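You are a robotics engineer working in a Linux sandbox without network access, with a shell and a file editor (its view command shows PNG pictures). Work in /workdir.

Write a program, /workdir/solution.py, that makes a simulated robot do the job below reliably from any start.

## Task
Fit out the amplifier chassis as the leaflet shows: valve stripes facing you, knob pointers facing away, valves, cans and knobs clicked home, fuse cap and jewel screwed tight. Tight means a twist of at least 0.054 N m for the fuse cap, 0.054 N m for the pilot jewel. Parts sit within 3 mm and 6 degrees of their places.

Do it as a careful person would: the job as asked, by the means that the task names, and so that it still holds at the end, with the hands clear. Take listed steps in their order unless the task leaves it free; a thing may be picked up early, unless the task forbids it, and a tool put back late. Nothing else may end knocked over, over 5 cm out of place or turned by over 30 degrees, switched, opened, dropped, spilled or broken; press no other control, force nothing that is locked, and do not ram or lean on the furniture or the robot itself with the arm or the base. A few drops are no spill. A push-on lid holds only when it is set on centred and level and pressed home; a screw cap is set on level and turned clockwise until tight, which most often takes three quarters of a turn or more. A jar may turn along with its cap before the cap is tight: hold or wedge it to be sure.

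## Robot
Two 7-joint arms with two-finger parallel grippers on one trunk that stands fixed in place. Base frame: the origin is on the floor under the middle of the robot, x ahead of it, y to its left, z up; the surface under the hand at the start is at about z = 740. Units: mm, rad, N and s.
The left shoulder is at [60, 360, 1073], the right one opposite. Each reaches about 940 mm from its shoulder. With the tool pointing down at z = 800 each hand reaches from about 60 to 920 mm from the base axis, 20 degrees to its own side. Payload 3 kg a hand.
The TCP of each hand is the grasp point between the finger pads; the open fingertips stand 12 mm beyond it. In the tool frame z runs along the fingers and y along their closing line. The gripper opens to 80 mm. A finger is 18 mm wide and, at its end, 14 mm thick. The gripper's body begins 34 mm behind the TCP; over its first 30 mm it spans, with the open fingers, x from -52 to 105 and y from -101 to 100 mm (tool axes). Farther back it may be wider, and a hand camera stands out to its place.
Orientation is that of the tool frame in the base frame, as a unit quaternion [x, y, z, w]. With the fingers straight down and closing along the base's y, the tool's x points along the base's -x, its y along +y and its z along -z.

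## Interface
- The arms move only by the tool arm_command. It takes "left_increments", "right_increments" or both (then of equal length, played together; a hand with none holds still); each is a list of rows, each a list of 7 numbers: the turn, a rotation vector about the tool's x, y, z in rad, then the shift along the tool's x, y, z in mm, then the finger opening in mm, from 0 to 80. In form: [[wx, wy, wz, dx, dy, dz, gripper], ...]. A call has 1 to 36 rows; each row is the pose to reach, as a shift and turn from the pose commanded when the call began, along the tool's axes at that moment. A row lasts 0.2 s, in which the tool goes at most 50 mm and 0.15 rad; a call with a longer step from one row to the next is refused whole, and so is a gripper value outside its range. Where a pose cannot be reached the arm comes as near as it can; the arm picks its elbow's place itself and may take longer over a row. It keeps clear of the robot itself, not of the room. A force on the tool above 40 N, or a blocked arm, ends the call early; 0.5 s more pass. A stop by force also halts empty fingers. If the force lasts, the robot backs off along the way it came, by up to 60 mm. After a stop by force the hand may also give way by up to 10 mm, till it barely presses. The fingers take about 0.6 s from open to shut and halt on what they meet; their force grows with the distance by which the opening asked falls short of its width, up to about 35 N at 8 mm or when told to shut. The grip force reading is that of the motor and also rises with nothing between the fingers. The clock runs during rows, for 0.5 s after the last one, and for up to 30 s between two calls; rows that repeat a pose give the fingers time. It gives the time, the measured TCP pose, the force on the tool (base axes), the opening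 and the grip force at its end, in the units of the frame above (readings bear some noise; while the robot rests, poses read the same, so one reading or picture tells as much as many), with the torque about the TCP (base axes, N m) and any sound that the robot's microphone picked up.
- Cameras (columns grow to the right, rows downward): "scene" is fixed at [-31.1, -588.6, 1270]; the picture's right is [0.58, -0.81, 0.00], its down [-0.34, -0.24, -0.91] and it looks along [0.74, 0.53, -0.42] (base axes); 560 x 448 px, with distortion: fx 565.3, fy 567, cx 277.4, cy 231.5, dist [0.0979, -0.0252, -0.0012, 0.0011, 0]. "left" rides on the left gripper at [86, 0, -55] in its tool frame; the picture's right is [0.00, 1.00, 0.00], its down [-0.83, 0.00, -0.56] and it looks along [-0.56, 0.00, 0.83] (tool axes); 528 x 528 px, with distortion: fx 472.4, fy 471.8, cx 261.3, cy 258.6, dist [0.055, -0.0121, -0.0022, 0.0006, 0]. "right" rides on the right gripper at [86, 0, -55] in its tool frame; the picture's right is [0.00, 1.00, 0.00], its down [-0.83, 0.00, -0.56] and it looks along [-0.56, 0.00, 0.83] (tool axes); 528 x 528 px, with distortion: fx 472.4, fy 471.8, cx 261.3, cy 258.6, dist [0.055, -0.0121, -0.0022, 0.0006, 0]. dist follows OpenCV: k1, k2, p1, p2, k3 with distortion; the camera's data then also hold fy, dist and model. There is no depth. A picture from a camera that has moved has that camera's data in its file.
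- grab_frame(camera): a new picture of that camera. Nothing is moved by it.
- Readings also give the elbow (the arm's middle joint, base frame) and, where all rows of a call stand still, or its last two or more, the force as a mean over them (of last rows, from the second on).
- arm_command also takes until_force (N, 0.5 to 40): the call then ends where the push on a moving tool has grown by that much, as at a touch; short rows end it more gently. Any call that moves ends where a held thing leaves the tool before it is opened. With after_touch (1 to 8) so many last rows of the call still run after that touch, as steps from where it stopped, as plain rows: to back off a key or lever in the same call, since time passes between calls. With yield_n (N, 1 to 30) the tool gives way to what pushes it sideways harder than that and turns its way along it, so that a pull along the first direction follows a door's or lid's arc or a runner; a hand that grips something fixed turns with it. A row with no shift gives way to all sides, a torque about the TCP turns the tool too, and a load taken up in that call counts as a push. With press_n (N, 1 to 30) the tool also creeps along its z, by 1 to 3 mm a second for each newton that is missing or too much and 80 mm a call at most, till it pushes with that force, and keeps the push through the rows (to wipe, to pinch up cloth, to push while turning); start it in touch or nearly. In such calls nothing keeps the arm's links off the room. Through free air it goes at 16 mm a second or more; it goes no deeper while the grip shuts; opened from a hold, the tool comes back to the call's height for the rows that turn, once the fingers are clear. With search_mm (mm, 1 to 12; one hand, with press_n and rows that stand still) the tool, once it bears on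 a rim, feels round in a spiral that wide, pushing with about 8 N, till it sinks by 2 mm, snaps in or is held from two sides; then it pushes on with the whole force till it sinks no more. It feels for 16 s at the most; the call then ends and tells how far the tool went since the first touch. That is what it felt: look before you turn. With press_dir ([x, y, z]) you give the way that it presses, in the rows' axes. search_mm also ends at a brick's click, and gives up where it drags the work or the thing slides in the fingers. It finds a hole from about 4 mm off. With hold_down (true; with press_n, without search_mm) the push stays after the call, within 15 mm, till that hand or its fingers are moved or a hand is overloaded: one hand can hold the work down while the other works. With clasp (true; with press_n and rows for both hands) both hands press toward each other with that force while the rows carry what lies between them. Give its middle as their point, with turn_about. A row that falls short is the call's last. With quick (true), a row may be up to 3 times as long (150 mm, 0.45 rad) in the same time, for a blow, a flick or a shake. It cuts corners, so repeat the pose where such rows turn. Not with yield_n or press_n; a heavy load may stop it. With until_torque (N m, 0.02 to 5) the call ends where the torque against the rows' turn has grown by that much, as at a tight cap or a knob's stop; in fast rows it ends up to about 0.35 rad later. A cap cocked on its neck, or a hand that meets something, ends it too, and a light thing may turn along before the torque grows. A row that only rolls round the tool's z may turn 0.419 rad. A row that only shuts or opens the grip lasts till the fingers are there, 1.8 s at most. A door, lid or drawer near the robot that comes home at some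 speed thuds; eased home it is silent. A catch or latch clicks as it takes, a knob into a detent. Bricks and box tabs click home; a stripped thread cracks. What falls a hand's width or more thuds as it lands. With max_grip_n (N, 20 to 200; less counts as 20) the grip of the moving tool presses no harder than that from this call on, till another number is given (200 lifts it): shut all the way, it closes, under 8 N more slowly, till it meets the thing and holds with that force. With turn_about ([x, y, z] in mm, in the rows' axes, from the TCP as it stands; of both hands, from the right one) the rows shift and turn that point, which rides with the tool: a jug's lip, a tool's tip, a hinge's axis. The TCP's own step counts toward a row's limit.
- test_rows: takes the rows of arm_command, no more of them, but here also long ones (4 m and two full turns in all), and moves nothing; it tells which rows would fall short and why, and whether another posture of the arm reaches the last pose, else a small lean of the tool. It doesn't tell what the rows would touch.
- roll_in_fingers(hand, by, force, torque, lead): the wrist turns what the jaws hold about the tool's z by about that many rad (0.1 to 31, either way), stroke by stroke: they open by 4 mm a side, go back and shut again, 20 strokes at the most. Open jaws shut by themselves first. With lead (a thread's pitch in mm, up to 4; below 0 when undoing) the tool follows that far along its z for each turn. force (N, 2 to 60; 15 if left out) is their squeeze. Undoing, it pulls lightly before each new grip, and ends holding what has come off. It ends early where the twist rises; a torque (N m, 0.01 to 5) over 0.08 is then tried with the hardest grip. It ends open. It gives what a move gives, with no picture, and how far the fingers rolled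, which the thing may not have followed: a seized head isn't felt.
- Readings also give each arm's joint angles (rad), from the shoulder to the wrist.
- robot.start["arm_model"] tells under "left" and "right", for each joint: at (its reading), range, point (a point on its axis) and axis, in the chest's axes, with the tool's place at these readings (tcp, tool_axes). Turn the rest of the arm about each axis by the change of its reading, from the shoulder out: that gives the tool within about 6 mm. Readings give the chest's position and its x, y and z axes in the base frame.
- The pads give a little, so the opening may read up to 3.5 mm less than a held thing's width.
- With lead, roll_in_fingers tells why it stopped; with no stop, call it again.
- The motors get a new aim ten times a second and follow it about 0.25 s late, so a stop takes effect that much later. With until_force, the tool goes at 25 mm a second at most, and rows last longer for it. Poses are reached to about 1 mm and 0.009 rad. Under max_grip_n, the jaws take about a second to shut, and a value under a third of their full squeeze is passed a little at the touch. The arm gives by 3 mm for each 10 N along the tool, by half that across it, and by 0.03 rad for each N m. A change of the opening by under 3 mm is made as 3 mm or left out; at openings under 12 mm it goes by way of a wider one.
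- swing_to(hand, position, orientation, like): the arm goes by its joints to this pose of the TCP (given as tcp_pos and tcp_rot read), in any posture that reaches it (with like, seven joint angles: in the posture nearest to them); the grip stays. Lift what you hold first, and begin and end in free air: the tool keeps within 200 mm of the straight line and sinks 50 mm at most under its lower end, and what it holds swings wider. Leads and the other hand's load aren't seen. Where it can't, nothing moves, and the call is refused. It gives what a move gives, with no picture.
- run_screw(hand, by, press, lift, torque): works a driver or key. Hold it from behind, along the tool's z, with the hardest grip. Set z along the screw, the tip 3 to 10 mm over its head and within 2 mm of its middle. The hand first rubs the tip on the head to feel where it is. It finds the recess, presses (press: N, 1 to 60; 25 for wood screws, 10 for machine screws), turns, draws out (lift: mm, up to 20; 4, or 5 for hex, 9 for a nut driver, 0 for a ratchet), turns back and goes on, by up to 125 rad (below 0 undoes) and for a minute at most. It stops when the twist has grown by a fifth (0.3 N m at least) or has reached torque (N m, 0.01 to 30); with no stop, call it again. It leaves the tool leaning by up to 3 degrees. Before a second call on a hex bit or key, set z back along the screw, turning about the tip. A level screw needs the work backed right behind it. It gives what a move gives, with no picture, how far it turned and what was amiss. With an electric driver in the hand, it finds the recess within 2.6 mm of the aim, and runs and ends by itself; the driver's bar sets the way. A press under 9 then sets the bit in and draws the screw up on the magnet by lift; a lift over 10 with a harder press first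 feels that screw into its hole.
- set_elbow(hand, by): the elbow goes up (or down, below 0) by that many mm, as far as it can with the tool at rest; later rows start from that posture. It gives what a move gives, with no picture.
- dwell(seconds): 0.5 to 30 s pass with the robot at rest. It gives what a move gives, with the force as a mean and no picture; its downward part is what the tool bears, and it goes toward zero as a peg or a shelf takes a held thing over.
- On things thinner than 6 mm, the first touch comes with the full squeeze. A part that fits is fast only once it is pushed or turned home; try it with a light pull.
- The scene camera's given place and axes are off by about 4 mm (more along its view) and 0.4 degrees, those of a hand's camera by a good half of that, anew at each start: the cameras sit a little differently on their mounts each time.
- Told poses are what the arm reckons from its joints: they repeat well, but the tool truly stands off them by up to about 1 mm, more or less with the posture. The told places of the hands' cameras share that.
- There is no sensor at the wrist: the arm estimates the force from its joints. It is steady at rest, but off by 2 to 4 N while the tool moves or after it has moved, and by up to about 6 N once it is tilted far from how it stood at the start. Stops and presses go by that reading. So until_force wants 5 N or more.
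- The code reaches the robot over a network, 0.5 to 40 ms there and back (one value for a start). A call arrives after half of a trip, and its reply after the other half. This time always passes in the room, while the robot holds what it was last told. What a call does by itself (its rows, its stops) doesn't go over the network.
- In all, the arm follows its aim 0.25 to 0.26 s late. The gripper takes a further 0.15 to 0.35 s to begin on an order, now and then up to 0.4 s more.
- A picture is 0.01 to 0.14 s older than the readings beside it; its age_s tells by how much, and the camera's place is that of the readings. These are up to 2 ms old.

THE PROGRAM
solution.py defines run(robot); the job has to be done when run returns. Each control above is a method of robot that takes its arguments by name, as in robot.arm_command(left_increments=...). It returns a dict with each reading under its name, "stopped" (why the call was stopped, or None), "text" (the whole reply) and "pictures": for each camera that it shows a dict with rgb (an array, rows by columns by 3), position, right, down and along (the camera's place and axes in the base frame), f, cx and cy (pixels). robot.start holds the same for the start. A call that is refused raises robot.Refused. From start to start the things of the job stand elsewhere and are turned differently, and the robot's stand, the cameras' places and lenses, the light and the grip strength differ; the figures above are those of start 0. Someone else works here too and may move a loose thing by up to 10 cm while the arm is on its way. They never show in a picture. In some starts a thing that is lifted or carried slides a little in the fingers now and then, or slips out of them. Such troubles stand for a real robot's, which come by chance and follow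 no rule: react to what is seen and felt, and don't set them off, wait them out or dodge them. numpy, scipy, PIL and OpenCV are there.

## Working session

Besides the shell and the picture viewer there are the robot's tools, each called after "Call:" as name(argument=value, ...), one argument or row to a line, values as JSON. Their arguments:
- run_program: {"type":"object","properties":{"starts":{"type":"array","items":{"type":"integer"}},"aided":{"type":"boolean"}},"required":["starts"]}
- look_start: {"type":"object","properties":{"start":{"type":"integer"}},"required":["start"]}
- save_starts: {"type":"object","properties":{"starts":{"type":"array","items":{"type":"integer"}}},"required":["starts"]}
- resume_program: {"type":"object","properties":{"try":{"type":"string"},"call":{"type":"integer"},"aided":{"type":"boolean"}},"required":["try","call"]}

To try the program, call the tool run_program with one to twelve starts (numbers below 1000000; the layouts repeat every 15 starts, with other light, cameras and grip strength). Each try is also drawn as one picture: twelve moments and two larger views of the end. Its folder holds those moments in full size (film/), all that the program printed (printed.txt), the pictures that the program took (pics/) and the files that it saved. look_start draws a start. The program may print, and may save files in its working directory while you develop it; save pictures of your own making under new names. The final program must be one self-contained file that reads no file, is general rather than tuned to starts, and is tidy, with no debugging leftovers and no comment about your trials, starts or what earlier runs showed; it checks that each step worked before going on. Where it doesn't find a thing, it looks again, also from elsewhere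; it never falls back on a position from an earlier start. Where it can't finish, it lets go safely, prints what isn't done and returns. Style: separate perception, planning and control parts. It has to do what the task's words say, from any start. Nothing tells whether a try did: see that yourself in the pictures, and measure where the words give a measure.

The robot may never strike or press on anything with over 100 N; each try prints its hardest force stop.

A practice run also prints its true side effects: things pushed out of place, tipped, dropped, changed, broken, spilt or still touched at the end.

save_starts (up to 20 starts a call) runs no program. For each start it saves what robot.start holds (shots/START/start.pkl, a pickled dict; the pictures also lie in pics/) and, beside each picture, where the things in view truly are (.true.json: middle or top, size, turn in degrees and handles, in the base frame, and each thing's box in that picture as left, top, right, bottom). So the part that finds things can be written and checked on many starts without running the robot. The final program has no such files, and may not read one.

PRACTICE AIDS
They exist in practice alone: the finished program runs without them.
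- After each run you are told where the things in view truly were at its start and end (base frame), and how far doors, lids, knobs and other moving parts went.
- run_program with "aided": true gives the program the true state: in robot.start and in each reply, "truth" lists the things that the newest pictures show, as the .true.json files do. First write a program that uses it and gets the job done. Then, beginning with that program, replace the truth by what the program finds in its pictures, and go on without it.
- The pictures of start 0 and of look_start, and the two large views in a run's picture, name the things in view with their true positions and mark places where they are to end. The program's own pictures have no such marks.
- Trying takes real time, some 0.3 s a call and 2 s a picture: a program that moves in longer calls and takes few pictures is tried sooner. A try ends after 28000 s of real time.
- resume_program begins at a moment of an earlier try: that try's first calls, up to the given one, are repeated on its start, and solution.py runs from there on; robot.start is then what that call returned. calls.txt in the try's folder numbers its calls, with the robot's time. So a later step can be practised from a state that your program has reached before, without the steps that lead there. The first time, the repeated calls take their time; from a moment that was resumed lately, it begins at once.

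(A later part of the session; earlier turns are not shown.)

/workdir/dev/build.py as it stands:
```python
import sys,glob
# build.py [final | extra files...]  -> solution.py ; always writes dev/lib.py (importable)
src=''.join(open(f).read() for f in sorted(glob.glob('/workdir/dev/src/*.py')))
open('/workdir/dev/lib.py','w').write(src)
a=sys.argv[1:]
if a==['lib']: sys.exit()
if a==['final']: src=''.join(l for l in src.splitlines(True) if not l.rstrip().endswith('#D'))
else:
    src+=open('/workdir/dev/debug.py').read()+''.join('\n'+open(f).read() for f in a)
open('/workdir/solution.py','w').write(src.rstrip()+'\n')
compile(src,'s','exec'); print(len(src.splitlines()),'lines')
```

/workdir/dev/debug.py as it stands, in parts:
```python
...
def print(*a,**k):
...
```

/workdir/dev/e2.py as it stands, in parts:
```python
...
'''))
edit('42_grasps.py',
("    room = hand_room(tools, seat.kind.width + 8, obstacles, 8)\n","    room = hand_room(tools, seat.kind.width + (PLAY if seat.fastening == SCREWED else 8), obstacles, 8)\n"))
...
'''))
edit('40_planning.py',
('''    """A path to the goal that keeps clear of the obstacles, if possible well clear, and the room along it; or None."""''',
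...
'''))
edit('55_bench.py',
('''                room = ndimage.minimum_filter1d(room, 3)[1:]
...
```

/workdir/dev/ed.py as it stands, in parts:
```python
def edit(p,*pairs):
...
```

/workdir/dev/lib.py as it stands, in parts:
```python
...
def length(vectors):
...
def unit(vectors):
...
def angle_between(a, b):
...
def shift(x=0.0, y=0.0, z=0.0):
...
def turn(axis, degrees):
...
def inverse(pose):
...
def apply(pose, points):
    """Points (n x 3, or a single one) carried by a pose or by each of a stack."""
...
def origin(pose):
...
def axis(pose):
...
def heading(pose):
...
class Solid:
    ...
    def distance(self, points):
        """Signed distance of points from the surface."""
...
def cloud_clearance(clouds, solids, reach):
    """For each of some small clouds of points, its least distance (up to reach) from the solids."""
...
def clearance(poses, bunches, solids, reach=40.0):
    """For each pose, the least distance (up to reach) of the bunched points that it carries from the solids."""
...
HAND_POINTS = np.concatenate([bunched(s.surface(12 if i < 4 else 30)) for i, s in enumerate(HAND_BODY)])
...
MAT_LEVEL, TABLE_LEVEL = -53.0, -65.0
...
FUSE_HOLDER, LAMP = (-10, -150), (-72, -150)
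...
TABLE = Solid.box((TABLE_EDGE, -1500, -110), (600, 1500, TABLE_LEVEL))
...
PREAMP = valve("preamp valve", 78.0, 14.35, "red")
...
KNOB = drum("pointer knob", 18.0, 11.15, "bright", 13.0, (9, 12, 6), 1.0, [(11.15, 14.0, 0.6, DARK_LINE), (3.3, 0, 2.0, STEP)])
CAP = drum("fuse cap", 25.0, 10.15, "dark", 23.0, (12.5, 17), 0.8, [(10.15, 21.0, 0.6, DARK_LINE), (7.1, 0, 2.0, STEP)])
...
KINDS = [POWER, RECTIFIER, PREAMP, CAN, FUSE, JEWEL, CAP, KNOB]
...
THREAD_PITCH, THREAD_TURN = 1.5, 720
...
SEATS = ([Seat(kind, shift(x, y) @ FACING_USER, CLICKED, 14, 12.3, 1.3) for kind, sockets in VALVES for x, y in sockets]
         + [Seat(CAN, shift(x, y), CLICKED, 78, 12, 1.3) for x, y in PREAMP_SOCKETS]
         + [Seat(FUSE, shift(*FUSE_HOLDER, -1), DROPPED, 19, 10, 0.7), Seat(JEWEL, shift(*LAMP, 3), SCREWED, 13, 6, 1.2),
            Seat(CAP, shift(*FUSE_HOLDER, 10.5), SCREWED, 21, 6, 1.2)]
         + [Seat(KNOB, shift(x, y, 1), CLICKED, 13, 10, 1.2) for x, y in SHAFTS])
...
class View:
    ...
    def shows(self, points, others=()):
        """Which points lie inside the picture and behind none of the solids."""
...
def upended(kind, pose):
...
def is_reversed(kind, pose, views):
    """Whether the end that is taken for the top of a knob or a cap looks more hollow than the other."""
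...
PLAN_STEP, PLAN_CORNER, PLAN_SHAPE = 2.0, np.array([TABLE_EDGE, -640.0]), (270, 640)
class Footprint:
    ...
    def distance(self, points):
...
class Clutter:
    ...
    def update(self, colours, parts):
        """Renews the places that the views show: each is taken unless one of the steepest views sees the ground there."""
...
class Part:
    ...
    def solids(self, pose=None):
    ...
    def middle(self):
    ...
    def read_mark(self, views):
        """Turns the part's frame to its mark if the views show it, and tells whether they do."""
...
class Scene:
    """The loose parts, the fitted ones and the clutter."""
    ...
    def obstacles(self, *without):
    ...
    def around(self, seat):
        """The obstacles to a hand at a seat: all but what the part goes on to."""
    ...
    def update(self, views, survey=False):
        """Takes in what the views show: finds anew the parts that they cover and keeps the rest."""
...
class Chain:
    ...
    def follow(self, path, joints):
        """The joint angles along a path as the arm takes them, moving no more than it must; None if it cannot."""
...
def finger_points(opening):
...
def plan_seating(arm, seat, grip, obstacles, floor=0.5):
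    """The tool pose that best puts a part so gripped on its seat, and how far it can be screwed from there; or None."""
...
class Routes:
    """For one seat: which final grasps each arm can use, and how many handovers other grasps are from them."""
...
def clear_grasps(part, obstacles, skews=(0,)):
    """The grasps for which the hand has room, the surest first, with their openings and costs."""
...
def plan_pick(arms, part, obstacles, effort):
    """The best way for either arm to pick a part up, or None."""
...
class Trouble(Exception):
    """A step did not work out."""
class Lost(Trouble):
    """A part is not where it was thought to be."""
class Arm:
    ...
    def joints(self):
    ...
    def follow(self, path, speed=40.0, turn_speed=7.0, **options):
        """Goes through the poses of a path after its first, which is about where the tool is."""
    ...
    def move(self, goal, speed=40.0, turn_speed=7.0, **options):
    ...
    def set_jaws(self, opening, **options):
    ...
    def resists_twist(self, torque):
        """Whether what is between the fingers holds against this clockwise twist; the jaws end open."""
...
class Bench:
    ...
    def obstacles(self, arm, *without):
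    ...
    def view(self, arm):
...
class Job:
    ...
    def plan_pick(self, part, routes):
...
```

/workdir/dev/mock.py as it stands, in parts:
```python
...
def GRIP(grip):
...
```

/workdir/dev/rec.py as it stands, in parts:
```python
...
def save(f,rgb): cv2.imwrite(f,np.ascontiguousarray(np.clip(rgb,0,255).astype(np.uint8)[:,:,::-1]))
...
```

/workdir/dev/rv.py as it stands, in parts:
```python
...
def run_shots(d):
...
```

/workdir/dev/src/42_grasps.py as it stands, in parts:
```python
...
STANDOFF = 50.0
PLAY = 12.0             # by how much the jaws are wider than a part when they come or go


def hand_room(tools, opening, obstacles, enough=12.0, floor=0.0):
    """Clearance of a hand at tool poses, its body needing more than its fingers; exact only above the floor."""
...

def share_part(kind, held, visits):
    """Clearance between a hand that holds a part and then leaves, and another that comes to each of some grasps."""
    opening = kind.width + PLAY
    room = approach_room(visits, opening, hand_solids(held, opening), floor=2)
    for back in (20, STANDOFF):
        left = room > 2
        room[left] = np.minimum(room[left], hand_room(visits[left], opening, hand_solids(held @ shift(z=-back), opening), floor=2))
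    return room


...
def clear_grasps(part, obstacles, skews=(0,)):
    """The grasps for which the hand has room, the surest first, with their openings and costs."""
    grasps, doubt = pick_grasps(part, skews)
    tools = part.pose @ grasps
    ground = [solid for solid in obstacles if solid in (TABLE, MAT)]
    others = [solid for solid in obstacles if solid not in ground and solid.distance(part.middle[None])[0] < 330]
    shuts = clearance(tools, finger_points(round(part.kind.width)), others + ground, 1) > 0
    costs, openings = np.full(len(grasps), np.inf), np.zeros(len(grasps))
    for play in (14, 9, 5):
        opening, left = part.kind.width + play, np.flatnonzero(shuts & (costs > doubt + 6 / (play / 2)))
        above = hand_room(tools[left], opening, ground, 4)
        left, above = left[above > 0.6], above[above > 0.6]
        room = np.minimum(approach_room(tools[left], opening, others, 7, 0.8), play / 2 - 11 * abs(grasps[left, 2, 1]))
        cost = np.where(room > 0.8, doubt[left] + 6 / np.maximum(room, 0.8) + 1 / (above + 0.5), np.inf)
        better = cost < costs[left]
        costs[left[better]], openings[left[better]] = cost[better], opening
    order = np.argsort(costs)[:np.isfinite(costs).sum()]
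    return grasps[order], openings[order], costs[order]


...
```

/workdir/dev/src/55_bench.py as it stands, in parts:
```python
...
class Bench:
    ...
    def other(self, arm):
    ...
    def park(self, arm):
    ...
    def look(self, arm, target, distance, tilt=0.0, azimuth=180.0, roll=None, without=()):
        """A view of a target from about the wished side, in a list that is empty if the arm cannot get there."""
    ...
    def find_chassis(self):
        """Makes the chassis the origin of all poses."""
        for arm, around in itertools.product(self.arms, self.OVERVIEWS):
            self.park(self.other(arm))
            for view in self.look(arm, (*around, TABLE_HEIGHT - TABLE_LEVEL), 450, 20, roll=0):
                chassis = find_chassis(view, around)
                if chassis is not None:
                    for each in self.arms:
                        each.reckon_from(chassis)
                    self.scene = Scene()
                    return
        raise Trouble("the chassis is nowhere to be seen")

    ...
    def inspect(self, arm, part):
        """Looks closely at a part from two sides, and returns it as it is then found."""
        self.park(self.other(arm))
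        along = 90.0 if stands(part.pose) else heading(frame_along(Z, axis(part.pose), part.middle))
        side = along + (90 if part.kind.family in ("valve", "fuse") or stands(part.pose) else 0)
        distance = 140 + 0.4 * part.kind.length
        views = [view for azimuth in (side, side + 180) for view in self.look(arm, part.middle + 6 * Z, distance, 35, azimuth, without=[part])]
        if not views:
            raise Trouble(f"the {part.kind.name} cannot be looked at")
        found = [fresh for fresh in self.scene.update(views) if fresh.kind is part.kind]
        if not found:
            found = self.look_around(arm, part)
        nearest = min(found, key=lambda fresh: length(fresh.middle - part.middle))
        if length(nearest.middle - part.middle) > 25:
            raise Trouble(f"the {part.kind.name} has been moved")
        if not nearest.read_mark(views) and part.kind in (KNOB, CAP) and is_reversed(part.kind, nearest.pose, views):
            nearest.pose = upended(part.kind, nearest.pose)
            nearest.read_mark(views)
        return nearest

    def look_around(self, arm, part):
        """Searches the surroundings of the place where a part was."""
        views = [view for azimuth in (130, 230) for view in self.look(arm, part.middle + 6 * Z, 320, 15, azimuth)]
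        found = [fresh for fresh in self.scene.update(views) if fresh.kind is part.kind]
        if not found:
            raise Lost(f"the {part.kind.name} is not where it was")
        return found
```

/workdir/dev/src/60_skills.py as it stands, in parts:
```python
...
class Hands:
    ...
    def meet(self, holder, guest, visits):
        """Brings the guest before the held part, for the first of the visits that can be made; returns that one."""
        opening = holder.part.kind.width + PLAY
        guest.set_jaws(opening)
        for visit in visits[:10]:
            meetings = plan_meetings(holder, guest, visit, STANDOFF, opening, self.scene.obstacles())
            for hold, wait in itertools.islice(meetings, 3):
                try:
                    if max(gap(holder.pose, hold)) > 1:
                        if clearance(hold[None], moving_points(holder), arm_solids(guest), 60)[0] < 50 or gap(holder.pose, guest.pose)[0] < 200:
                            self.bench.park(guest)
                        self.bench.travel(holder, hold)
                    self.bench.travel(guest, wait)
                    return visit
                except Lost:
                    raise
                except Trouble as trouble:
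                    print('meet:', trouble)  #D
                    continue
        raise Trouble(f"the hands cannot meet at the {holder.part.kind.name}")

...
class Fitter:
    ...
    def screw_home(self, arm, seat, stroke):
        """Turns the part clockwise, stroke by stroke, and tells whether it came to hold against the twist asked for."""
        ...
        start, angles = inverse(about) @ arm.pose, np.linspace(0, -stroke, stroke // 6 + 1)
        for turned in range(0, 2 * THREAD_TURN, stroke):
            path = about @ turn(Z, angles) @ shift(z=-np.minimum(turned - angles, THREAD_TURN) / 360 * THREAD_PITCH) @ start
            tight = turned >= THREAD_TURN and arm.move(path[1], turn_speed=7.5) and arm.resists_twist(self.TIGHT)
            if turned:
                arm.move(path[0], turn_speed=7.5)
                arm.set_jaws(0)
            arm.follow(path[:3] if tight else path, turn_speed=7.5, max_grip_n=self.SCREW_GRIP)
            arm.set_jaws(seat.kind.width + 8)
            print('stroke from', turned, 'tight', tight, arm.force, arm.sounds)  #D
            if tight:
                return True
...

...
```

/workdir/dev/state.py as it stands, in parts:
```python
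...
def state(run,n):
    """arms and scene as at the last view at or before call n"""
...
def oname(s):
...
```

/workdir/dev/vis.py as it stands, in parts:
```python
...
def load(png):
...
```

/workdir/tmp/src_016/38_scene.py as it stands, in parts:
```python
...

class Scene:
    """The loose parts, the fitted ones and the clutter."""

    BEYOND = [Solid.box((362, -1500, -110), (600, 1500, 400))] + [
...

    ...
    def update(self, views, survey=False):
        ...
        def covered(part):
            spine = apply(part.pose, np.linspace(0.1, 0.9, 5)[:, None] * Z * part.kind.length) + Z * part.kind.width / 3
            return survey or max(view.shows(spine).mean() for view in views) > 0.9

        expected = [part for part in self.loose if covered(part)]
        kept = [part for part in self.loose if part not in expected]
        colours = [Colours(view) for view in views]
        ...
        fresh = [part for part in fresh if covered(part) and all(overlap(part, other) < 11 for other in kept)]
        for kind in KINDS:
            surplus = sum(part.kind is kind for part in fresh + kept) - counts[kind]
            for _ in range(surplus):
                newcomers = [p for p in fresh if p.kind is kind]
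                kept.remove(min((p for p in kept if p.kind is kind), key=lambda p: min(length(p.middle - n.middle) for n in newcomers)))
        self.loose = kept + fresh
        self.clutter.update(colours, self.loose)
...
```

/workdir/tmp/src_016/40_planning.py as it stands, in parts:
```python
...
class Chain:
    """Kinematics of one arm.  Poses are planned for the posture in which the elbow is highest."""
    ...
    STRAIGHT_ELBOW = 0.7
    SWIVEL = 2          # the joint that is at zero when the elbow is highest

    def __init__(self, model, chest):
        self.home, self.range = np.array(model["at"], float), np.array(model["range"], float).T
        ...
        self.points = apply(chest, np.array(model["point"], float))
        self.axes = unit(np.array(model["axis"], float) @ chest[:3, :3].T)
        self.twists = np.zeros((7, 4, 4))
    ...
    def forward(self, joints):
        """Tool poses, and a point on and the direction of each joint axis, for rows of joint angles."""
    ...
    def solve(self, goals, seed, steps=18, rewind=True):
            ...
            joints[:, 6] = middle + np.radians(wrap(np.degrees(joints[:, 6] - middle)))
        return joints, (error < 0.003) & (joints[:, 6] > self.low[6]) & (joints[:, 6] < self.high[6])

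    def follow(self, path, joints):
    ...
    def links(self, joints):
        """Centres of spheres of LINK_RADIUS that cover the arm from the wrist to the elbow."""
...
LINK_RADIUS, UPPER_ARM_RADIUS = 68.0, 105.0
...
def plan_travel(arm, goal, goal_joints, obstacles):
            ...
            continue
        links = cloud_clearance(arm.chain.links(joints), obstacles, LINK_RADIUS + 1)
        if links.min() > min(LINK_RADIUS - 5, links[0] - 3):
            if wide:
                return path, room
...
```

```bash
cd /workdir/dev; cat > t_lead.py <<'EOF'
from state import *
import pickle,os,sys
run='017_start129'
S=run_shots(run); b=state(run,329)
f='/workdir/tmp/lead_scene.pkl'
if not os.path.exists(f):
    ns=[n for n in sorted(S) if n<=47]
    ns=[n for n in ns if S[n].side=='right'][-4:]+[n for n in ns if S[n].side=='left'][-4:]
    print(ns)
    def V(n):
        v=S[n].view(); v.mat_tone=next(a.mat_tone for a in b.arms if a.side==S[n].side); return v
    sc=Scene(); sc.update([V(n) for n in ns],survey=True); print(len(sc.loose))
    sc.loose=b.scene.loose; sc.fitted=b.scene.fitted
    vs=[V(326),V(329)]; fr=sc.update(vs); p=[p for p in fr if p.kind is PREAMP][0]; p.read_mark(vs)
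    pickle.dump((sc.clutter,p.pose,p.marked),open(f,'wb'))
cl,pose,marked=pickle.load(open(f,'rb'))
b.scene.clutter=cl; part=min(b.scene.loose,key=lambda p:length(p.middle-origin(pose))); part.pose=pose; part.marked=marked
print(part.middle,axis(pose),marked,[(oname(s),s.distance(part.middle[None]).round()) for s in cl.footprints])
im=np.zeros((*PLAN_SHAPE,3)); im[cl.taken]=90
for i,s in enumerate(cl.footprints): im[s.field<0]=[(0,0,255),(0,255,0),(255,255,0),(255,0,0)][i%4]
im[part.solids()[1].distance(cl.points+8*Z)<0]=255; im[part.solids()[2].distance(cl.points+8*Z)<0]=200
save('/workdir/tmp/m.png',cv2.resize(im[::-1,::-1],None,fx=2,fy=2,interpolation=0))
seat=SEATS[5]; routes=Routes(b.arms,seat,b.scene.around(seat))
ob=b.scene.obstacles(part)
g,o,c=clear_grasps(part,ob)
for i in range(min(12,len(g))):
    print(GRIP(inverse(g[i])),o[i],'%.1f'%c[i],'tip %.1f'%(apply(pose@g[i],finger_points(40).reshape(-1,3))[:,2].min()-TABLE_LEVEL))
pk=plan_pick(b.arms,part,ob,routes.effort); print(pk.arm.side,GRIP(inverse(pk.grasp)),pk.cost,pk.effort,'tip %.1f'%(apply(pose@pk.grasp,finger_points(40).reshape(-1,3))[:,2].min()-TABLE_LEVEL))
EOF
rm -f ../tmp/m.png; python3 build.py lib; OMP_NUM_THREADS=1 python3 t_lead.py
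```

```text
[19, 21, 23, 25, 40, 42, 44, 46]
16
[153.78 405.19 -48.89] [-1.   -0.08 -0.05] False [('clut9', array([16.])), ('clut15', array([24.])), ('clut19', array([842.])), ('clut55', array([847.])), ('clut21', array([118.])), ('clut27', array([119.]))]Traceback (most recent call last):
  File "/workdir/dev/t_lead.py", line 27, in <module>
    print(GRIP(inverse(g[i])),o[i],'%.1f'%c[i],'tip %.1f'%(apply(pose@g[i],finger_points(40).reshape(-1,3))[:,2].min()-TABLE_LEVEL))
          ^^^^
NameError: name 'GRIP' is not defined
```

View /workdir/tmp/m.png

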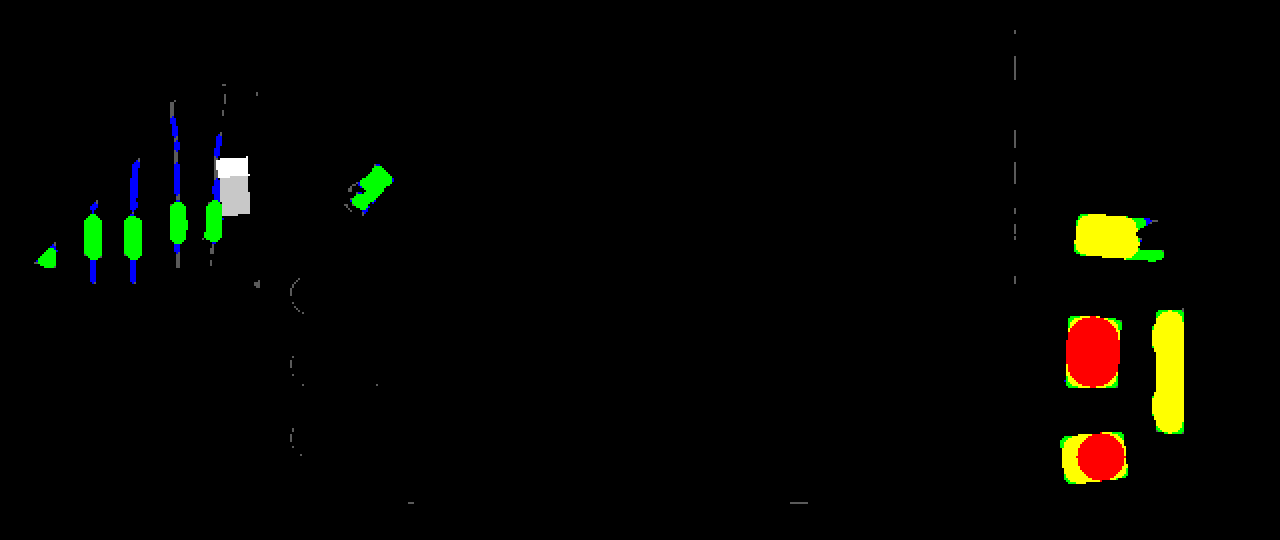

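```bash
cd /workdir/dev; sed -i '2a def GRIP(grip):\n    g=inverse(grip); a=-axis(g); pitch=angle_between(a,Z)\n    return "s%.0f p%.0f r%.0f"%(apply(g,Z*3)[2],pitch*np.sign(-g[2,0]+1e-6),np.degrees(np.arctan2(-g[0,1],g[1,1]))%360-180)' t_lead.py; OMP_NUM_THREADS=1 python3 t_lead.py
cat > e1.py <<'EOF'
from ed import *
edit('42_grasps.py',
("""    shuts = clearance(""","""    corded = any(isinstance(solid, Footprint) and solid.distance(part.middle[None])[0] < part.kind.length / 2 + 10 for solid in others)
    shuts = clearance("""),
("""        above = hand_room(tools[left], opening, ground, 4)
        left, above = left[above > 0.6], above[above > 0.6]
""","""        above = hand_room(tools[left], opening, ground, CORD_HEIGHT if corded else 4)
        left, above = left[above > 0.6], above[above > 0.6]
"""),
("""        better = cost < costs[left]
""","""        cost += corded * 0.7 * (CORD_HEIGHT - above)
        better = cost < costs[left]
"""),
("""come or go
""","""come or go
CORD_HEIGHT = 10.0      # fingers that shut lower than this among clutter may catch a cord that the part hides
"""))
EOF
PYTHONPATH=. python3 e1.py; python3 build.py lib;  OMP_NUM_THREADS=1 python3 t_lead.py
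```

```text
[153.78 405.19 -48.89] [-1.   -0.08 -0.05] False [('clut9', array([16.])), ('clut15', array([24.])), ('clut19', array([842.])), ('clut55', array([847.])), ('clut21', array([118.])), ('clut27', array([119.]))]
s18 p90 r-180 45.64 3.0 tip 13.2
s18 p-90 r0 45.64 3.0 tip 13.2
s24 p90 r-180 45.64 3.3 tip 12.9
s24 p-90 r0 45.64 3.3 tip 12.9
s19 p75 r-170 45.64 3.4 tip 2.7
s19 p-75 r10 45.64 3.4 tip 2.7
s25 p75 r-170 45.64 3.5 tip 2.4
s25 p-75 r10 45.64 3.5 tip 2.4
s19 p-75 r10 45.64 3.6 tip 5.1
s19 p75 r-170 45.64 3.6 tip 5.1
s24 p-90 r10 45.64 3.6 tip 4.4
s24 p90 r-170 45.64 3.6 tip 4.4
left s27 p-60 r10 7.5652159360459414 2.2621920703875724 tip 3.1
[153.78 405.19 -48.89] [-1.   -0.08 -0.05] False [('clut9', array([16.])), ('clut15', array([24.])), ('clut19', array([842.])), ('clut55', array([847.])), ('clut21', array([118.])), ('clut27', array([119.]))]
s18 p90 r-170 45.64 6.5 tip 7.2
s18 p-90 r10 45.64 6.5 tip 7.2
s24 p90 r-170 45.64 6.8 tip 6.9
s24 p-90 r10 45.64 6.8 tip 6.9
s17 p105 r-170 45.64 7.4 tip 5.8
s17 p-105 r10 45.64 7.4 tip 5.8
s23 p105 r-170 45.64 7.6 tip 5.5
s23 p-105 r10 45.64 7.6 tip 5.5
s19 p75 r-170 45.64 7.8 tip 5.1
s19 p-75 r10 45.64 7.8 tip 5.1
s24 p90 r-170 45.64 8.3 tip 4.4
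s24 p-90 r10 45.64 8.3 tip 4.4
left s27 p-60 r10 13.169406678828887 2.2621920703875724 tip 3.1
```

```bash
cd /workdir/dev; cat > e1.py <<'EOF'
from ed import *
edit('42_grasps.py',
("""    corded = any(isinstance(solid, Footprint) and solid.distance(part.middle[None])[0] < part.kind.length / 2 + 10 for solid in others)
""","""    if any(isinstance(solid, Footprint) and solid.distance(part.middle[None])[0] < part.kind.length / 2 + 10 for solid in others):
        doubt = doubt + 1.5 * (CORD_HEIGHT - clearance(tools, finger_points(round(part.kind.width)), [TABLE], CORD_HEIGHT))
"""),
("CORD_HEIGHT if corded else 4)","4)"),
("""        cost += corded * 0.7 * (CORD_HEIGHT - above)
""",""))
edit('38_scene.py',
("""max(view.shows(spine).mean() for view in views) > 0.9""","""any(view.shows(spine).mean() > 0.9 for view in views)"""),
("""        for kind in KINDS:
            surplus = sum(part.kind is kind for part in fresh + kept) - counts[kind]
            for _ in range(surplus):
                newcomers = [p for p in fresh if p.kind is kind]
                kept.remove(min((p for p in kept if p.kind is kind), key=lambda p: min(length(p.middle - n.middle) for n in newcomers)))
""","""        for part in sorted(fresh, key=lambda part: -nearest(part, expected)[0]):
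            if sum(other.kind is part.kind for other in fresh + kept) > counts[part.kind]:
                distance, former = nearest(part, kept)
                if distance < self.STRAYING:
                    kept.remove(former)
                else:
                    fresh.remove(part)
"""),
("""class Scene:
    \"\"\"The loose parts, the fitted ones and the clutter.\"\"\"
""","""def nearest(part, others):
    \"\"\"How far off the nearest like part among some others is, and that one.\"\"\"
    alike = [(length(other.middle - part.middle), other) for other in others if other.kind is part.kind]
    return min(alike, key=lambda pair: pair[0], default=(np.inf, None))


class Scene:
    \"\"\"The loose parts, the fitted ones and the clutter.\"\"\"

    STRAYING = 130.0    # one part too many is a known one that has been moved, if it is this near to it; else it is imagined"""))
edit('55_bench.py',
("""        found = [fresh for fresh in self.scene.update(views) if fresh.kind is part.kind]
        if not found:
            found = self.look_around(arm, part)
        nearest = min(found, key=lambda fresh: length(fresh.middle - part.middle))
        if length(nearest.middle - part.middle) > 25:
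            raise Trouble(f"the {part.kind.name} has been moved")
        if not nearest.read_mark(views) and part.kind in (KNOB, CAP) and is_reversed(part.kind, nearest.pose, views):
            nearest.pose = upended(part.kind, nearest.pose)
            nearest.read_mark(views)
        return nearest
""","""        distance, found = nearest(part, self.scene.update(views))
        if not found:
            distance, found = nearest(part, self.look_around(arm, part))
        if distance > 25:
            raise Trouble(f"the {part.kind.name} is not where it was")
        if not found.read_mark(views) and part.kind in (KNOB, CAP) and is_reversed(part.kind, found.pose, views):
            found.pose = upended(part.kind, found.pose)
            found.read_mark(views)
        return found
"""),
("""        \"\"\"Searches the surroundings of the place where a part was.\"\"\"
""","""        \"\"\"The parts that are found round the place where one was.\"\"\"
"""),
("""        found = [fresh for fresh in self.scene.update(views) if fresh.kind is part.kind]
        if not found:
            raise Lost(f"the {part.kind.name} is not where it was")
        return found
""","""        return self.scene.update(views)
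"""))
edit('38_scene.py',
("""        expected = [part for part in self.loose if covered(part)]
""","""        if not views:
            return []
        expected = [part for part in self.loose if covered(part)]
"""))
edit('40_planning.py',
("""    SWIVEL = 2          # the joint that is at zero when the elbow is highest
""","""    SWIVEL = 2          # the joint that is at zero when the elbow is highest
    ALOOF = 280.0       # how far the wrist stays from the column of the other arm
"""),
("""        self.axes = unit(""","""        self.other_column = apply(chest, np.array(model["point"][0], float) * [1, -1, 1])
        self.axes = unit("""),
("""        return joints, (error < 0.003) & (joints[:, 6] > self.low[6]) & (joints[:, 6] < self.high[6])
""","""        in_range = (joints[:, 6] > self.low[6]) & (joints[:, 6] < self.high[6])
        return joints, (error < 0.003) & in_range & (self.aloofness(joints) > self.ALOOF)

    def aloofness(self, joints):
        return length((self.forward(joints)[1][:, 5] - self.other_column)[:, :2])
"""),
("""        links = cloud_clearance(arm.chain.links(joints), obstacles, LINK_RADIUS + 1)
        if links.min() > min(LINK_RADIUS - 5, links[0] - 3):
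""","""        links, aloof = cloud_clearance(arm.chain.links(joints), obstacles, LINK_RADIUS + 1), arm.chain.aloofness(joints)
        if links.min() > min(LINK_RADIUS - 5, links[0] - 3) and aloof.min() > min(Chain.ALOOF - 30, aloof[0] - 10):
"""))
EOF
PYTHONPATH=. python3 e1.py; python3 build.py lib;  OMP_NUM_THREADS=1 python3 t_lead.py; grep -n "Lost" src/*.py
```

```text
[153.78 405.19 -48.89] [-1.   -0.08 -0.05] False [('clut9', array([16.])), ('clut15', array([24.])), ('clut19', array([842.])), ('clut55', array([847.])), ('clut21', array([118.])), ('clut27', array([119.]))]
s18 p90 r-180 45.64 3.0 tip 13.2
s18 p-90 r0 45.64 3.0 tip 13.2
s24 p90 r-180 45.64 3.3 tip 12.9
s24 p-90 r0 45.64 3.3 tip 12.9
s18 p-90 r10 45.64 6.9 tip 7.2
s18 p90 r-170 45.64 6.9 tip 7.2
s24 p-90 r10 45.64 7.4 tip 6.9
s24 p90 r-170 45.64 7.4 tip 6.9
s17 p-105 r10 45.64 9.0 tip 5.8
s17 p105 r-170 45.64 9.0 tip 5.8
s23 p-105 r10 45.64 9.5 tip 5.5
s23 p105 r-170 45.64 9.5 tip 5.5
left s18 p-90 r0 14.128997025374634 9.0 tip 13.2
src/50_control.py:11:class Lost(Trouble):
src/50_control.py:63:            raise Lost(f"the {kind.name} left the {self.side} hand")
src/60_skills.py:114:                except Lost:
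src/60_skills.py:229:            raise Lost("the fuse is not in its holder")
```

```bash
cd /workdir/dev; cat > e1.py <<'EOF'
from ed import *
edit('60_skills.py',
("""        for turned in range(0, 2 * THREAD_TURN, stroke):
""","""        room = hand_room(about @ turn(Z, angles) @ start, seat.kind.width + 18, self.scene.around(seat), 20, floor=-9)
        freest = 1 + np.minimum(room[:-3], room[3:]).argmax()       # the twist is tried with the jaws opening wide
        for turned in range(0, 2 * THREAD_TURN, stroke):
"""),
("""            tight = turned >= THREAD_TURN and arm.move(path[1], turn_speed=7.5) and arm.resists_twist(self.TIGHT)
            if turned:
                arm.move(path[0], turn_speed=7.5)
                arm.set_jaws(0)
            arm.follow(path[:3] if tight else path, turn_speed=7.5, max_grip_n=self.SCREW_GRIP)
""","""            tight = turned >= THREAD_TURN and arm.move(path[freest], turn_speed=7.5) and arm.resists_twist(self.TIGHT)
            if tight:
                path = path[freest:freest + 3]
            if turned:
                if not arm.move(path[0], turn_speed=7.5):
                    return tight
                arm.set_jaws(0)
            arm.follow(path, turn_speed=7.5, max_grip_n=self.SCREW_GRIP)
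"""),
("'tight', tight,","'tight', tight, 'freest', freest, room.round(),"))
edit('55_bench.py',
("""        self.park(self.other(arm))
        along = 90.0""","""        along = 90.0"""),
("""        views = [view for azimuth in (side, side + 180) for view in self.look(arm, part.middle + 6 * Z, distance, 35, azimuth, without=[part])]
        if not views:
""","""        for arm, other in ((arm, self.other(arm)), (self.other(arm), arm)):
            self.park(other)
            views = [view for azimuth in (side, side + 180) for view in self.look(arm, part.middle + 6 * Z, distance, 35, azimuth, without=[part])]
            if views:
                break
        else:
"""))
edit('70_task.py',
("""            except Trouble as trouble:
                print(f"{seat}: {trouble}")
""","""            except (Trouble, ValueError) as trouble:    # the latter when a picture gives nothing to reckon with
                print(f"{seat}: {trouble}")
                if not isinstance(trouble, Trouble): import traceback; print(traceback.format_exc())  #D
"""))
EOF
PYTHONPATH=. python3 e1.py; python3 build.py lib; cat runmock.sh; sed -n 1,200p t_roll2.py | head -40
```

```text
# runmock.sh SEED SLIP layouts...
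export OMP_NUM_THREADS=1; s=$1; p=$2; shift; shift; echo "$@" | tr ' ' '\n' | xargs -P2 -I{} python3 mock.py {} $s $p 2>&1
from state import *
import sys
for run,n in [('017_start122',769),('017_start124',656),('017_start125',880),('017_start126',755),('017_start129',780),('017_start130',689),('017_start123',760),('017_start127',888),('017_start128',951),('014_start112',791),('014_start116',815),('014_start117',829)]:
    b=state(run,n-1); arm=[a for a in b.arms if a.part][0]; seat=SEATS[11]; obs=b.scene.around(seat)
    about=shift(*FUSE_HOLDER); yaws=np.array([40,30,20,10,0,-10,-20,-30,-40,-50,-60]); T=about@turn(Z,yaws)@inverse(about)@arm.pose
    print(run[-3:],arm.side[0],'yaw %.0f'%heading(arm.pose),'lean %.0f'%angle_between(axis(arm.pose),-Z),'z %.0f'%origin(arm.pose)[2],'j7 %.2f'%arm.joints[6],'room',hand_room(T,32,obs,9,-20).round().astype(int).tolist())
    run_shots.cache_clear()
```

```bash
cd /workdir/dev; cat > t_roll3.py <<'EOF'
from state import *
import sys
for run,n in [('017_start122',769),('017_start124',656),('017_start125',880),('017_start126',755),('017_start129',780),('017_start130',689),('017_start123',760),('017_start127',888),('017_start128',951),('014_start112',791),('014_start116',815),('014_start117',829)]:
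    b=state(run,n-1); arm=[a for a in b.arms if a.part][0]; seat=SEATS[11]; obs=b.scene.around(seat)
    tool,stroke=plan_seating(arm,seat,arm.part.grip,obs)
    about=shift(*FUSE_HOLDER); angles=np.linspace(0,-stroke,stroke//6+1); T=about@turn(Z,angles)@inverse(about)@tool
    room=hand_room(T,seat.kind.width+18,obs,20,floor=-9); f=1+np.minimum(room[:-3],room[3:]).argmax()
    print(run[-3:],arm.side[0],'yaw %.0f'%heading(tool),stroke,f,room.round().astype(int).tolist())
    run_shots.cache_clear()
EOF
OMP_NUM_THREADS=1 python3 t_roll3.py
```

```text
122 r yaw -90 60 8 [1, 0, 0, 0, 0, 1, 3, 5, 5, 6, 10]
124 r yaw -75 60 8 [0, 0, 1, 1, 0, 0, 0, 1, 2, 3, 3]
125 r yaw -80 60 8 [0, 1, 1, 0, 0, 0, 0, 1, 3, 3, 3]
126 r yaw -90 60 8 [1, 0, 0, 0, 1, 2, 4, 5, 5, 8, 12]
129 r yaw -80 60 8 [0, 1, 1, 0, -1, -1, -1, 0, 2, 3, 3]
130 r yaw -96 60 8 [0, 0, 1, 1, 3, 4, 5, 5, 8, 14, 5]
123 r yaw -85 60 8 [0, 1, 0, 0, 0, 1, 2, 3, 4, 4, 7]
127 r yaw -90 60 8 [1, 0, 0, 0, 0, 1, 2, 2, 3, 4, 9]
128 l yaw -120 30 3 [0, 2, 2, 2, 3, 5]
112 r yaw -90 60 8 [1, 0, 0, 0, 0, 2, 3, 4, 5, 6, 9]
116 r yaw -90 60 8 [1, 0, 0, 0, 1, 2, 3, 3, 3, 7, 11]
117 r yaw -90 60 8 [1, 0, 0, 1, 1, 3, 4, 6, 7, 9, 12]
```

```bash
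cd /workdir/dev; time bash runmock.sh 31 0 0 1 2 3 4 5 2>&1 | cut -c1-220
```

```text
1 31 seated 16/16 sim 1436 cpu 104 calls 800 pics 186 elbows 26 MB 161 {}
0 31 seated 16/16 sim 1344 cpu 113 calls 736 pics 168 elbows 30 MB 162 {}
2 31 seated 16/16 sim 1280 cpu 78 calls 728 pics 172 elbows 24 MB 162 {}
3 31 seated 16/16 sim 1428 cpu 85 calls 797 pics 191 elbows 17 MB 162 {}
4 31 seated 16/16 sim 1393 cpu 86 calls 788 pics 183 elbows 28 MB 162 {}
5 31 seated 16/16 sim 1519 cpu 100 calls 840 pics 194 elbows 28 MB 162 {}
real	5m54.095s
user	11m12.681s
sys	0m1.171s
```

```bash
cd /workdir/dev; OMP_NUM_THREADS=1 python3 t_roll.py 017 2>&1 | cut -c1-250 | head -40; cat > t_roll3.py <<'EOF'
from state import *
import sys
for run,n in [('017_start122',769),('017_start124',656),('017_start125',880),('017_start126',755),('017_start129',780),('017_start130',689),('017_start123',760),('017_start127',888),('017_start128',951),('014_start112',791)]:
    b=state(run,n-1); arm=[a for a in b.arms if a.part][0]; seat=SEATS[11]; obs=b.scene.around(seat)
    tool,stroke=plan_seating(arm,seat,arm.part.grip,obs)
    about=shift(*FUSE_HOLDER); angles=np.linspace(0,-stroke-18,stroke//6+4); T=about@turn(Z,angles)@inverse(about)@tool
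    print(run[-3:],arm.side[0],'yaw %.0f'%heading(tool),stroke,'z %.0f lean %.0f'%(origin(tool)[2],angle_between(axis(tool),-Z)),'f32',clearance(T,finger_points(32),obs,20).round().astype(int).tolist(),'body',clearance(T,HAND_POINTS,obs,20).round().astype(int).tolist())
    run_shots.cache_clear()
EOF
OMP_NUM_THREADS=1 python3 t_roll3.py
```

```text
art122 687 r dt 6 op 28.2 -> 31.0 move [-2.8  2.  -0.1] turn [ 0. -0. 12.] F [-0.5, 1.7, 1.9] ['fingers rolled: 0.209', 'strokes: 1'] NEXT 
art122 693 r dt 12 op 27.2 -> 32.0 move [ 0.4 -0.5  0. ] turn [ 0. -0. -0.] F [-0.6, 0.8, 1.4] ['fingers rolled: 0.0', 'strokes: 2', 'stopped: the twist at the wrist ro'] NEXT 
art122 769 r dt 21 op 28.2 -> 51.2 move [-3.3  0.8  2.5] turn [ 1.  0. 36.] F [-8.0, 3.5, 4.6] ['fingers rolled: 0.017', 'strokes: 2', 'stopped: the twist at the wrist ro'] NEXT stopped in row 4
art123 656 l dt 12 op 28.2 -> 31.5 move [-0.1 -0.2  0. ] turn [-0. -0.  1.] F [0.9, 1.6, -1.5] ['fingers rolled: 0.017', 'strokes: 2', 'stopped: the twist at the wrist ro'] NEXT 
art123 760 r dt 12 op 27.9 -> 31.5 move [ 0.3 -1.1  2.3] turn [ 0. -0.  1.] F [-4.4, -1.1, 1.9] ['fingers rolled: 0.017', 'strokes: 2', 'stopped: the twist at the wrist ro'] NEXT 
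art124 580 r dt 12 op 27.9 -> 31.5 move [ 0.1 -0.2  0.3] turn [0. 0. 2.] F [1.0, -0.3, 0.1] ['fingers rolled: 0.017', 'strokes: 2', 'stopped: the twist at the wrist ro'] NEXT 
art124 656 r dt 19 op 28.7 -> 49.1 move [-6.3  1.8  1.8] turn [ 1.  1. 32.] F [-16.0, 0.2, 4.1] ['fingers rolled: 0.0', 'strokes: 2', 'stopped: the twist at the wrist ro'] NEXT stopped in row 4
art125 765 r dt 12 op 28.0 -> 31.1 move [-2.5  2.1 -0.4] turn [-0.  0.  1.] F [0.2, -0.1, -1.0] ['fingers rolled: 0.017', 'strokes: 2', 'stopped: the twist at the wrist ro'] NEXT 
art125 880 r dt 21 op 28.3 -> 50.1 move [-4.8  1.4  0.4] turn [ 1.  1. 33.] F [-13.2, 4.0, 0.3] ['fingers rolled: 0.017', 'strokes: 2', 'stopped: the twist at the wrist ro'] NEXT stopped in row 3
art126 679 r dt 12 op 28.1 -> 31.6 move [-0.3  0.  -0.1] turn [-0.  0.  2.] F [-0.3, -0.9, -1.6] ['fingers rolled: 0.017', 'strokes: 2', 'stopped: the twist at the wrist ro'] NEXT 
art126 755 r dt 20 op 28.1 -> 51.1 move [-6.3 -0.8  2.6] turn [ 2.  0. 26.] F [-14.8, 2.8, 2.2] ['fingers rolled: 0.017', 'strokes: 2', 'stopped: the twist at the wrist ro'] NEXT stopped in row 4
art127 812 r dt 12 op 28.1 -> 31.6 move [ 0.5 -0.1  0.1] turn [-0. -0. -1.] F [0.0, -2.5, 1.2] ['fingers rolled: 0.0', 'strokes: 2', 'stopped: the twist at the wrist ro'] NEXT 
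art127 888 r dt 12 op 27.3 -> 31.9 move [-0.1  0.5  4.2] turn [-0. -0. -0.] F [-2.9, -4.2, 2.1] ['fingers rolled: 0.017', 'strokes: 2', 'stopped: the twist at the wrist ro'] NEXT 
art128 825 l dt 12 op 27.9 -> 31.1 move [-1.1  0.8  0. ] turn [0. 0. 7.] F [0.5, -0.2, 0.0] ['fingers rolled: 0.017', 'strokes: 2', 'stopped: the twist at the wrist ro'] NEXT 
art128 951 l dt 12 op 28.8 -> 32.3 move [ 0.1  0.8 -0.7] turn [-0. -0.  3.] F [0.2, -1.2, -1.4] ['fingers rolled: 0.017', 'strokes: 2', 'stopped: the twist at the wrist ro'] NEXT 
art129 704 r dt 12 op 27.7 -> 31.7 move [-0.1 -0.2  0. ] turn [ 0. -0.  3.] F [0.6, 0.3, 0.1] ['fingers rolled: 0.0', 'strokes: 2', 'stopped: the twist at the wrist ro'] NEXT 
art129 780 r dt 20 op 28.1 -> 50.2 move [-8.2 -0.7  0.9] turn [ 1.  0. 30.] F [-15.3, 1.5, 2.0] ['fingers rolled: 0.017', 'strokes: 2', 'stopped: the twist at the wrist ro'] NEXT 
art130 613 r dt 12 op 27.6 -> 31.2 move [ 0.1  0.3 -0.2] turn [-0.  0. -0.] F [1.0, 2.0, 1.1] ['fingers rolled: 0.0', 'strokes: 2', 'stopped: the twist at the wrist ro'] NEXT 
art130 689 r dt 28 op 27.9 -> 77.7 move [-2.8 -3.5  6.3] turn [ 0.  0. 38.] F [0.5, 1.3, 0.9] ['fingers rolled: 0.017', 'strokes: 2', 'stopped: the twist at the wrist ro'] NEXT stopped in row 5
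122 r yaw -90 60 z 37 lean 0 f32 [4, 3, 3, 3, 3, 4, 5, 6, 8, 10, 13, 16, 20, 20] body [6, 6, 6, 6, 6, 6, 6, 6, 6, 7, 11, 2, -7, -13]
124 r yaw -75 60 z 37 lean 5 f32 [3, 3, 3, 3, 3, 3, 3, 3, 3, 4, 6, 8, 10, 14] body [5, 5, 4, 4, 4, 4, 4, 4, 4, 4, 4, 4, 7, 4]
125 r yaw -80 60 z 38 lean 5 f32 [3, 4, 4, 3, 2, 2, 3, 4, 4, 5, 7, 10, 12, 16] body [5, 5, 4, 4, 4, 4, 4, 4, 4, 4, 4, 6, 4, -4]
126 r yaw -90 60 z 36 lean 2 f32 [3, 3, 3, 3, 4, 4, 5, 7, 9, 12, 15, 18, 20, 20] body [4, 4, 4, 5, 5, 5, 6, 6, 6, 9, 13, 4, -5, -13]
129 r yaw -80 60 z 36 lean 5 f32 [3, 4, 3, 2, 2, 2, 2, 2, 3, 4, 6, 8, 11, 15] body [5, 4, 4, 4, 4, 4, 4, 4, 4, 4, 4, 6, 2, -6]
130 r yaw -96 60 z 36 lean 4 f32 [3, 3, 3, 4, 4, 6, 7, 9, 12, 15, 19, 20, 20, 20] body [4, 4, 4, 4, 5, 6, 6, 6, 9, 15, 6, -3, -13, -11]
123 r yaw -85 60 z 36 lean 0 f32 [3, 3, 3, 3, 3, 3, 4, 5, 6, 9, 11, 14, 18, 20] body [5, 5, 5, 5, 5, 5, 5, 5, 5, 5, 8, 10, 1, -8]
127 r yaw -90 60 z 35 lean 0 f32 [2, 2, 2, 2, 2, 2, 3, 5, 7, 9, 12, 16, 20, 20] body [3, 3, 3, 3, 3, 3, 3, 3, 4, 5, 10, 2, -8, -14]
128 l yaw -120 30 z 36 lean 5 f32 [2, 2, 3, 5, 8, 11, 14, 18, 20] body [3, 3, 3, 3, 4, 6, -2, -11, -12]
112 r yaw -90 60 z 37 lean 1 f32 [4, 3, 3, 3, 3, 4, 5, 6, 8, 10, 13, 17, 20, 20] body [6, 6, 6, 6, 6, 6, 6, 6, 6, 7, 10, 2, -8, -14]
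```

```bash
cd /workdir/dev; cat > e1.py <<'EOF'
from ed import *
edit('60_skills.py',
("""        room = hand_room(about @ turn(Z, angles) @ start, seat.kind.width + 18, self.scene.around(seat), 20, floor=-9)
        freest = 1 + np.minimum(room[:-3], room[3:]).argmax()       # the twist is tried with the jaws opening wide
""","""        freest = 2 + twisting_room(about @ turn(Z, angles[2:]) @ start, seat.kind, self.scene.around(seat)).argmax()
"""),
("path = path[freest:freest + 3]","path = path[freest - 2:freest + 1]"),
(", room.round(),",","))
edit('42_grasps.py',
("""def share_part(""","""def twisting_room(tools, kind, obstacles):
    \"\"\"How much room there is at tool poses to try a part's twist: for the jaws to open, and for the hand to turn on.\"\"\"
    opening = kind.width + PLAY
    return np.minimum(clearance(tools, finger_points(round(opening)), obstacles, 15), 2.5 * hand_room(tools @ turn(Z, 9), opening, obstacles))


def share_part("""))
edit('50_control.py',("by=0.2,","by=0.15,"))
EOF
PYTHONPATH=. python3 e1.py; python3 build.py lib; cat > t_roll3.py <<'EOF'
from state import *
import sys
for run,n in [('017_start122',769),('017_start124',656),('017_start125',880),('017_start126',755),('017_start129',780),('017_start130',689),('017_start123',760),('017_start127',888),('017_start128',951),('014_start112',791)]:
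    b=state(run,n-1); arm=[a for a in b.arms if a.part][0]; seat=SEATS[11]; obs=b.scene.around(seat)
    tool,stroke=plan_seating(arm,seat,arm.part.grip,obs)
    about=shift(*FUSE_HOLDER); angles=np.linspace(0,-stroke,stroke//6+1); T=about@turn(Z,angles[2:])@inverse(about)@tool
    r=twisting_room(T,CAP,obs); print(run[-3:],arm.side[0],'yaw %.0f'%heading(tool),stroke,2+r.argmax(),'%.0f'%heading(T[r.argmax()]),r.round())
    run_shots.cache_clear()
EOF
OMP_NUM_THREADS=1 python3 t_roll3.py
```

```text
122 r yaw -90 60 9 -144 [ 3.  3.  3.  4.  5.  6.  8. 10. -9.]
124 r yaw -75 60 10 -135 [3. 3. 3. 3. 3. 3. 3. 4. 6.]
125 r yaw -80 60 10 -140 [4. 3. 2. 2. 3. 4. 4. 5. 7.]
126 r yaw -90 60 9 -144 [ 3.  3.  4.  4.  5.  7.  9. 12. -4.]
129 r yaw -80 60 10 -140 [3. 2. 2. 2. 2. 2. 3. 4. 6.]
130 r yaw -96 60 8 -144 [  3.   4.   4.   6.   7.   9.  12.   1. -23.]
123 r yaw -85 60 10 -145 [ 3.  3.  3.  3.  4.  5.  6.  9. 11.]
127 r yaw -90 60 9 -144 [  2.   2.   2.   2.   3.   5.   7.   9. -10.]
128 l yaw -120 30 3 -138 [  3.   5.   3. -18.]
112 r yaw -90 60 9 -144 [  3.   3.   3.   4.   5.   6.   8.  10. -10.]
```

```bash
cd /workdir/dev; time bash runmock.sh 32 1 6 7 8 10 11 3 2>&1 | cut -c1-220
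```

```text
Still running in the background as job /tmp/bash_jobs.1000/01714e7eb9f2 (pid 24489).
```

```bash
cat /tmp/bash_jobs.1000/01714e7eb9f2/stdout; ps aux | grep "mock.py" | head -5; cd /workdir/tmp; for l in 6 7 8 10 11 3; do echo == $l; grep -c "" mock_${l}_32.txt; tail -2 mock_${l}_32.txt | cut -c1-150; done
```

```text
agent    24495  0.0  0.0   3660  2416 ?        S    19:06   0:00 xargs -P2 -I{} python3 mock.py {} 32 1
agent    24517  0.0  0.0   4320  2652 ?        S    19:17   0:00 grep mock.py
== 6
927
[1967 3351] the left arm has no way to go
[1967 3351] Not done: fuse cap at (-10, -150), pointer knob at (-72, 155), pointer knob at (-72, 97), pointer knob at (-72, 39), pointer knob at (-72,
== 7
297
[940 1584] elbow right rise 11 off [0.09, -0.0, -0.07, -0.0, -0.05, 0.0, 0.05] moved [0.0, 0.0]
[940 1584] Not done: power valve at (62, 28), power valve at (62, -28), power valve at (62, -84), rectifier valve at (-10, -56), preamp valve at (-10,
== 8
417
[1144 1967] preamp valve at (-10, 60): the preamp valve cannot be got at
[1148 1983] PICK None
== 10
373
[1016 1709] SEATED screening can at (-10, 140) agree 0.50 off [0.1 0.  0.1] tilt 0.0 yaw 0.0
[1016 1709] ===== screening can at (-10, 60)
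== 11
== 3grep: mock_11_32.txt: No such file or directory
tail: cannot open 'mock_11_32.txt' for reading: No such file or directory
grep: mock_3_32.txt: No such file or directory
tail: cannot open 'mock_3_32.txt' for reading: No such file or directory
```

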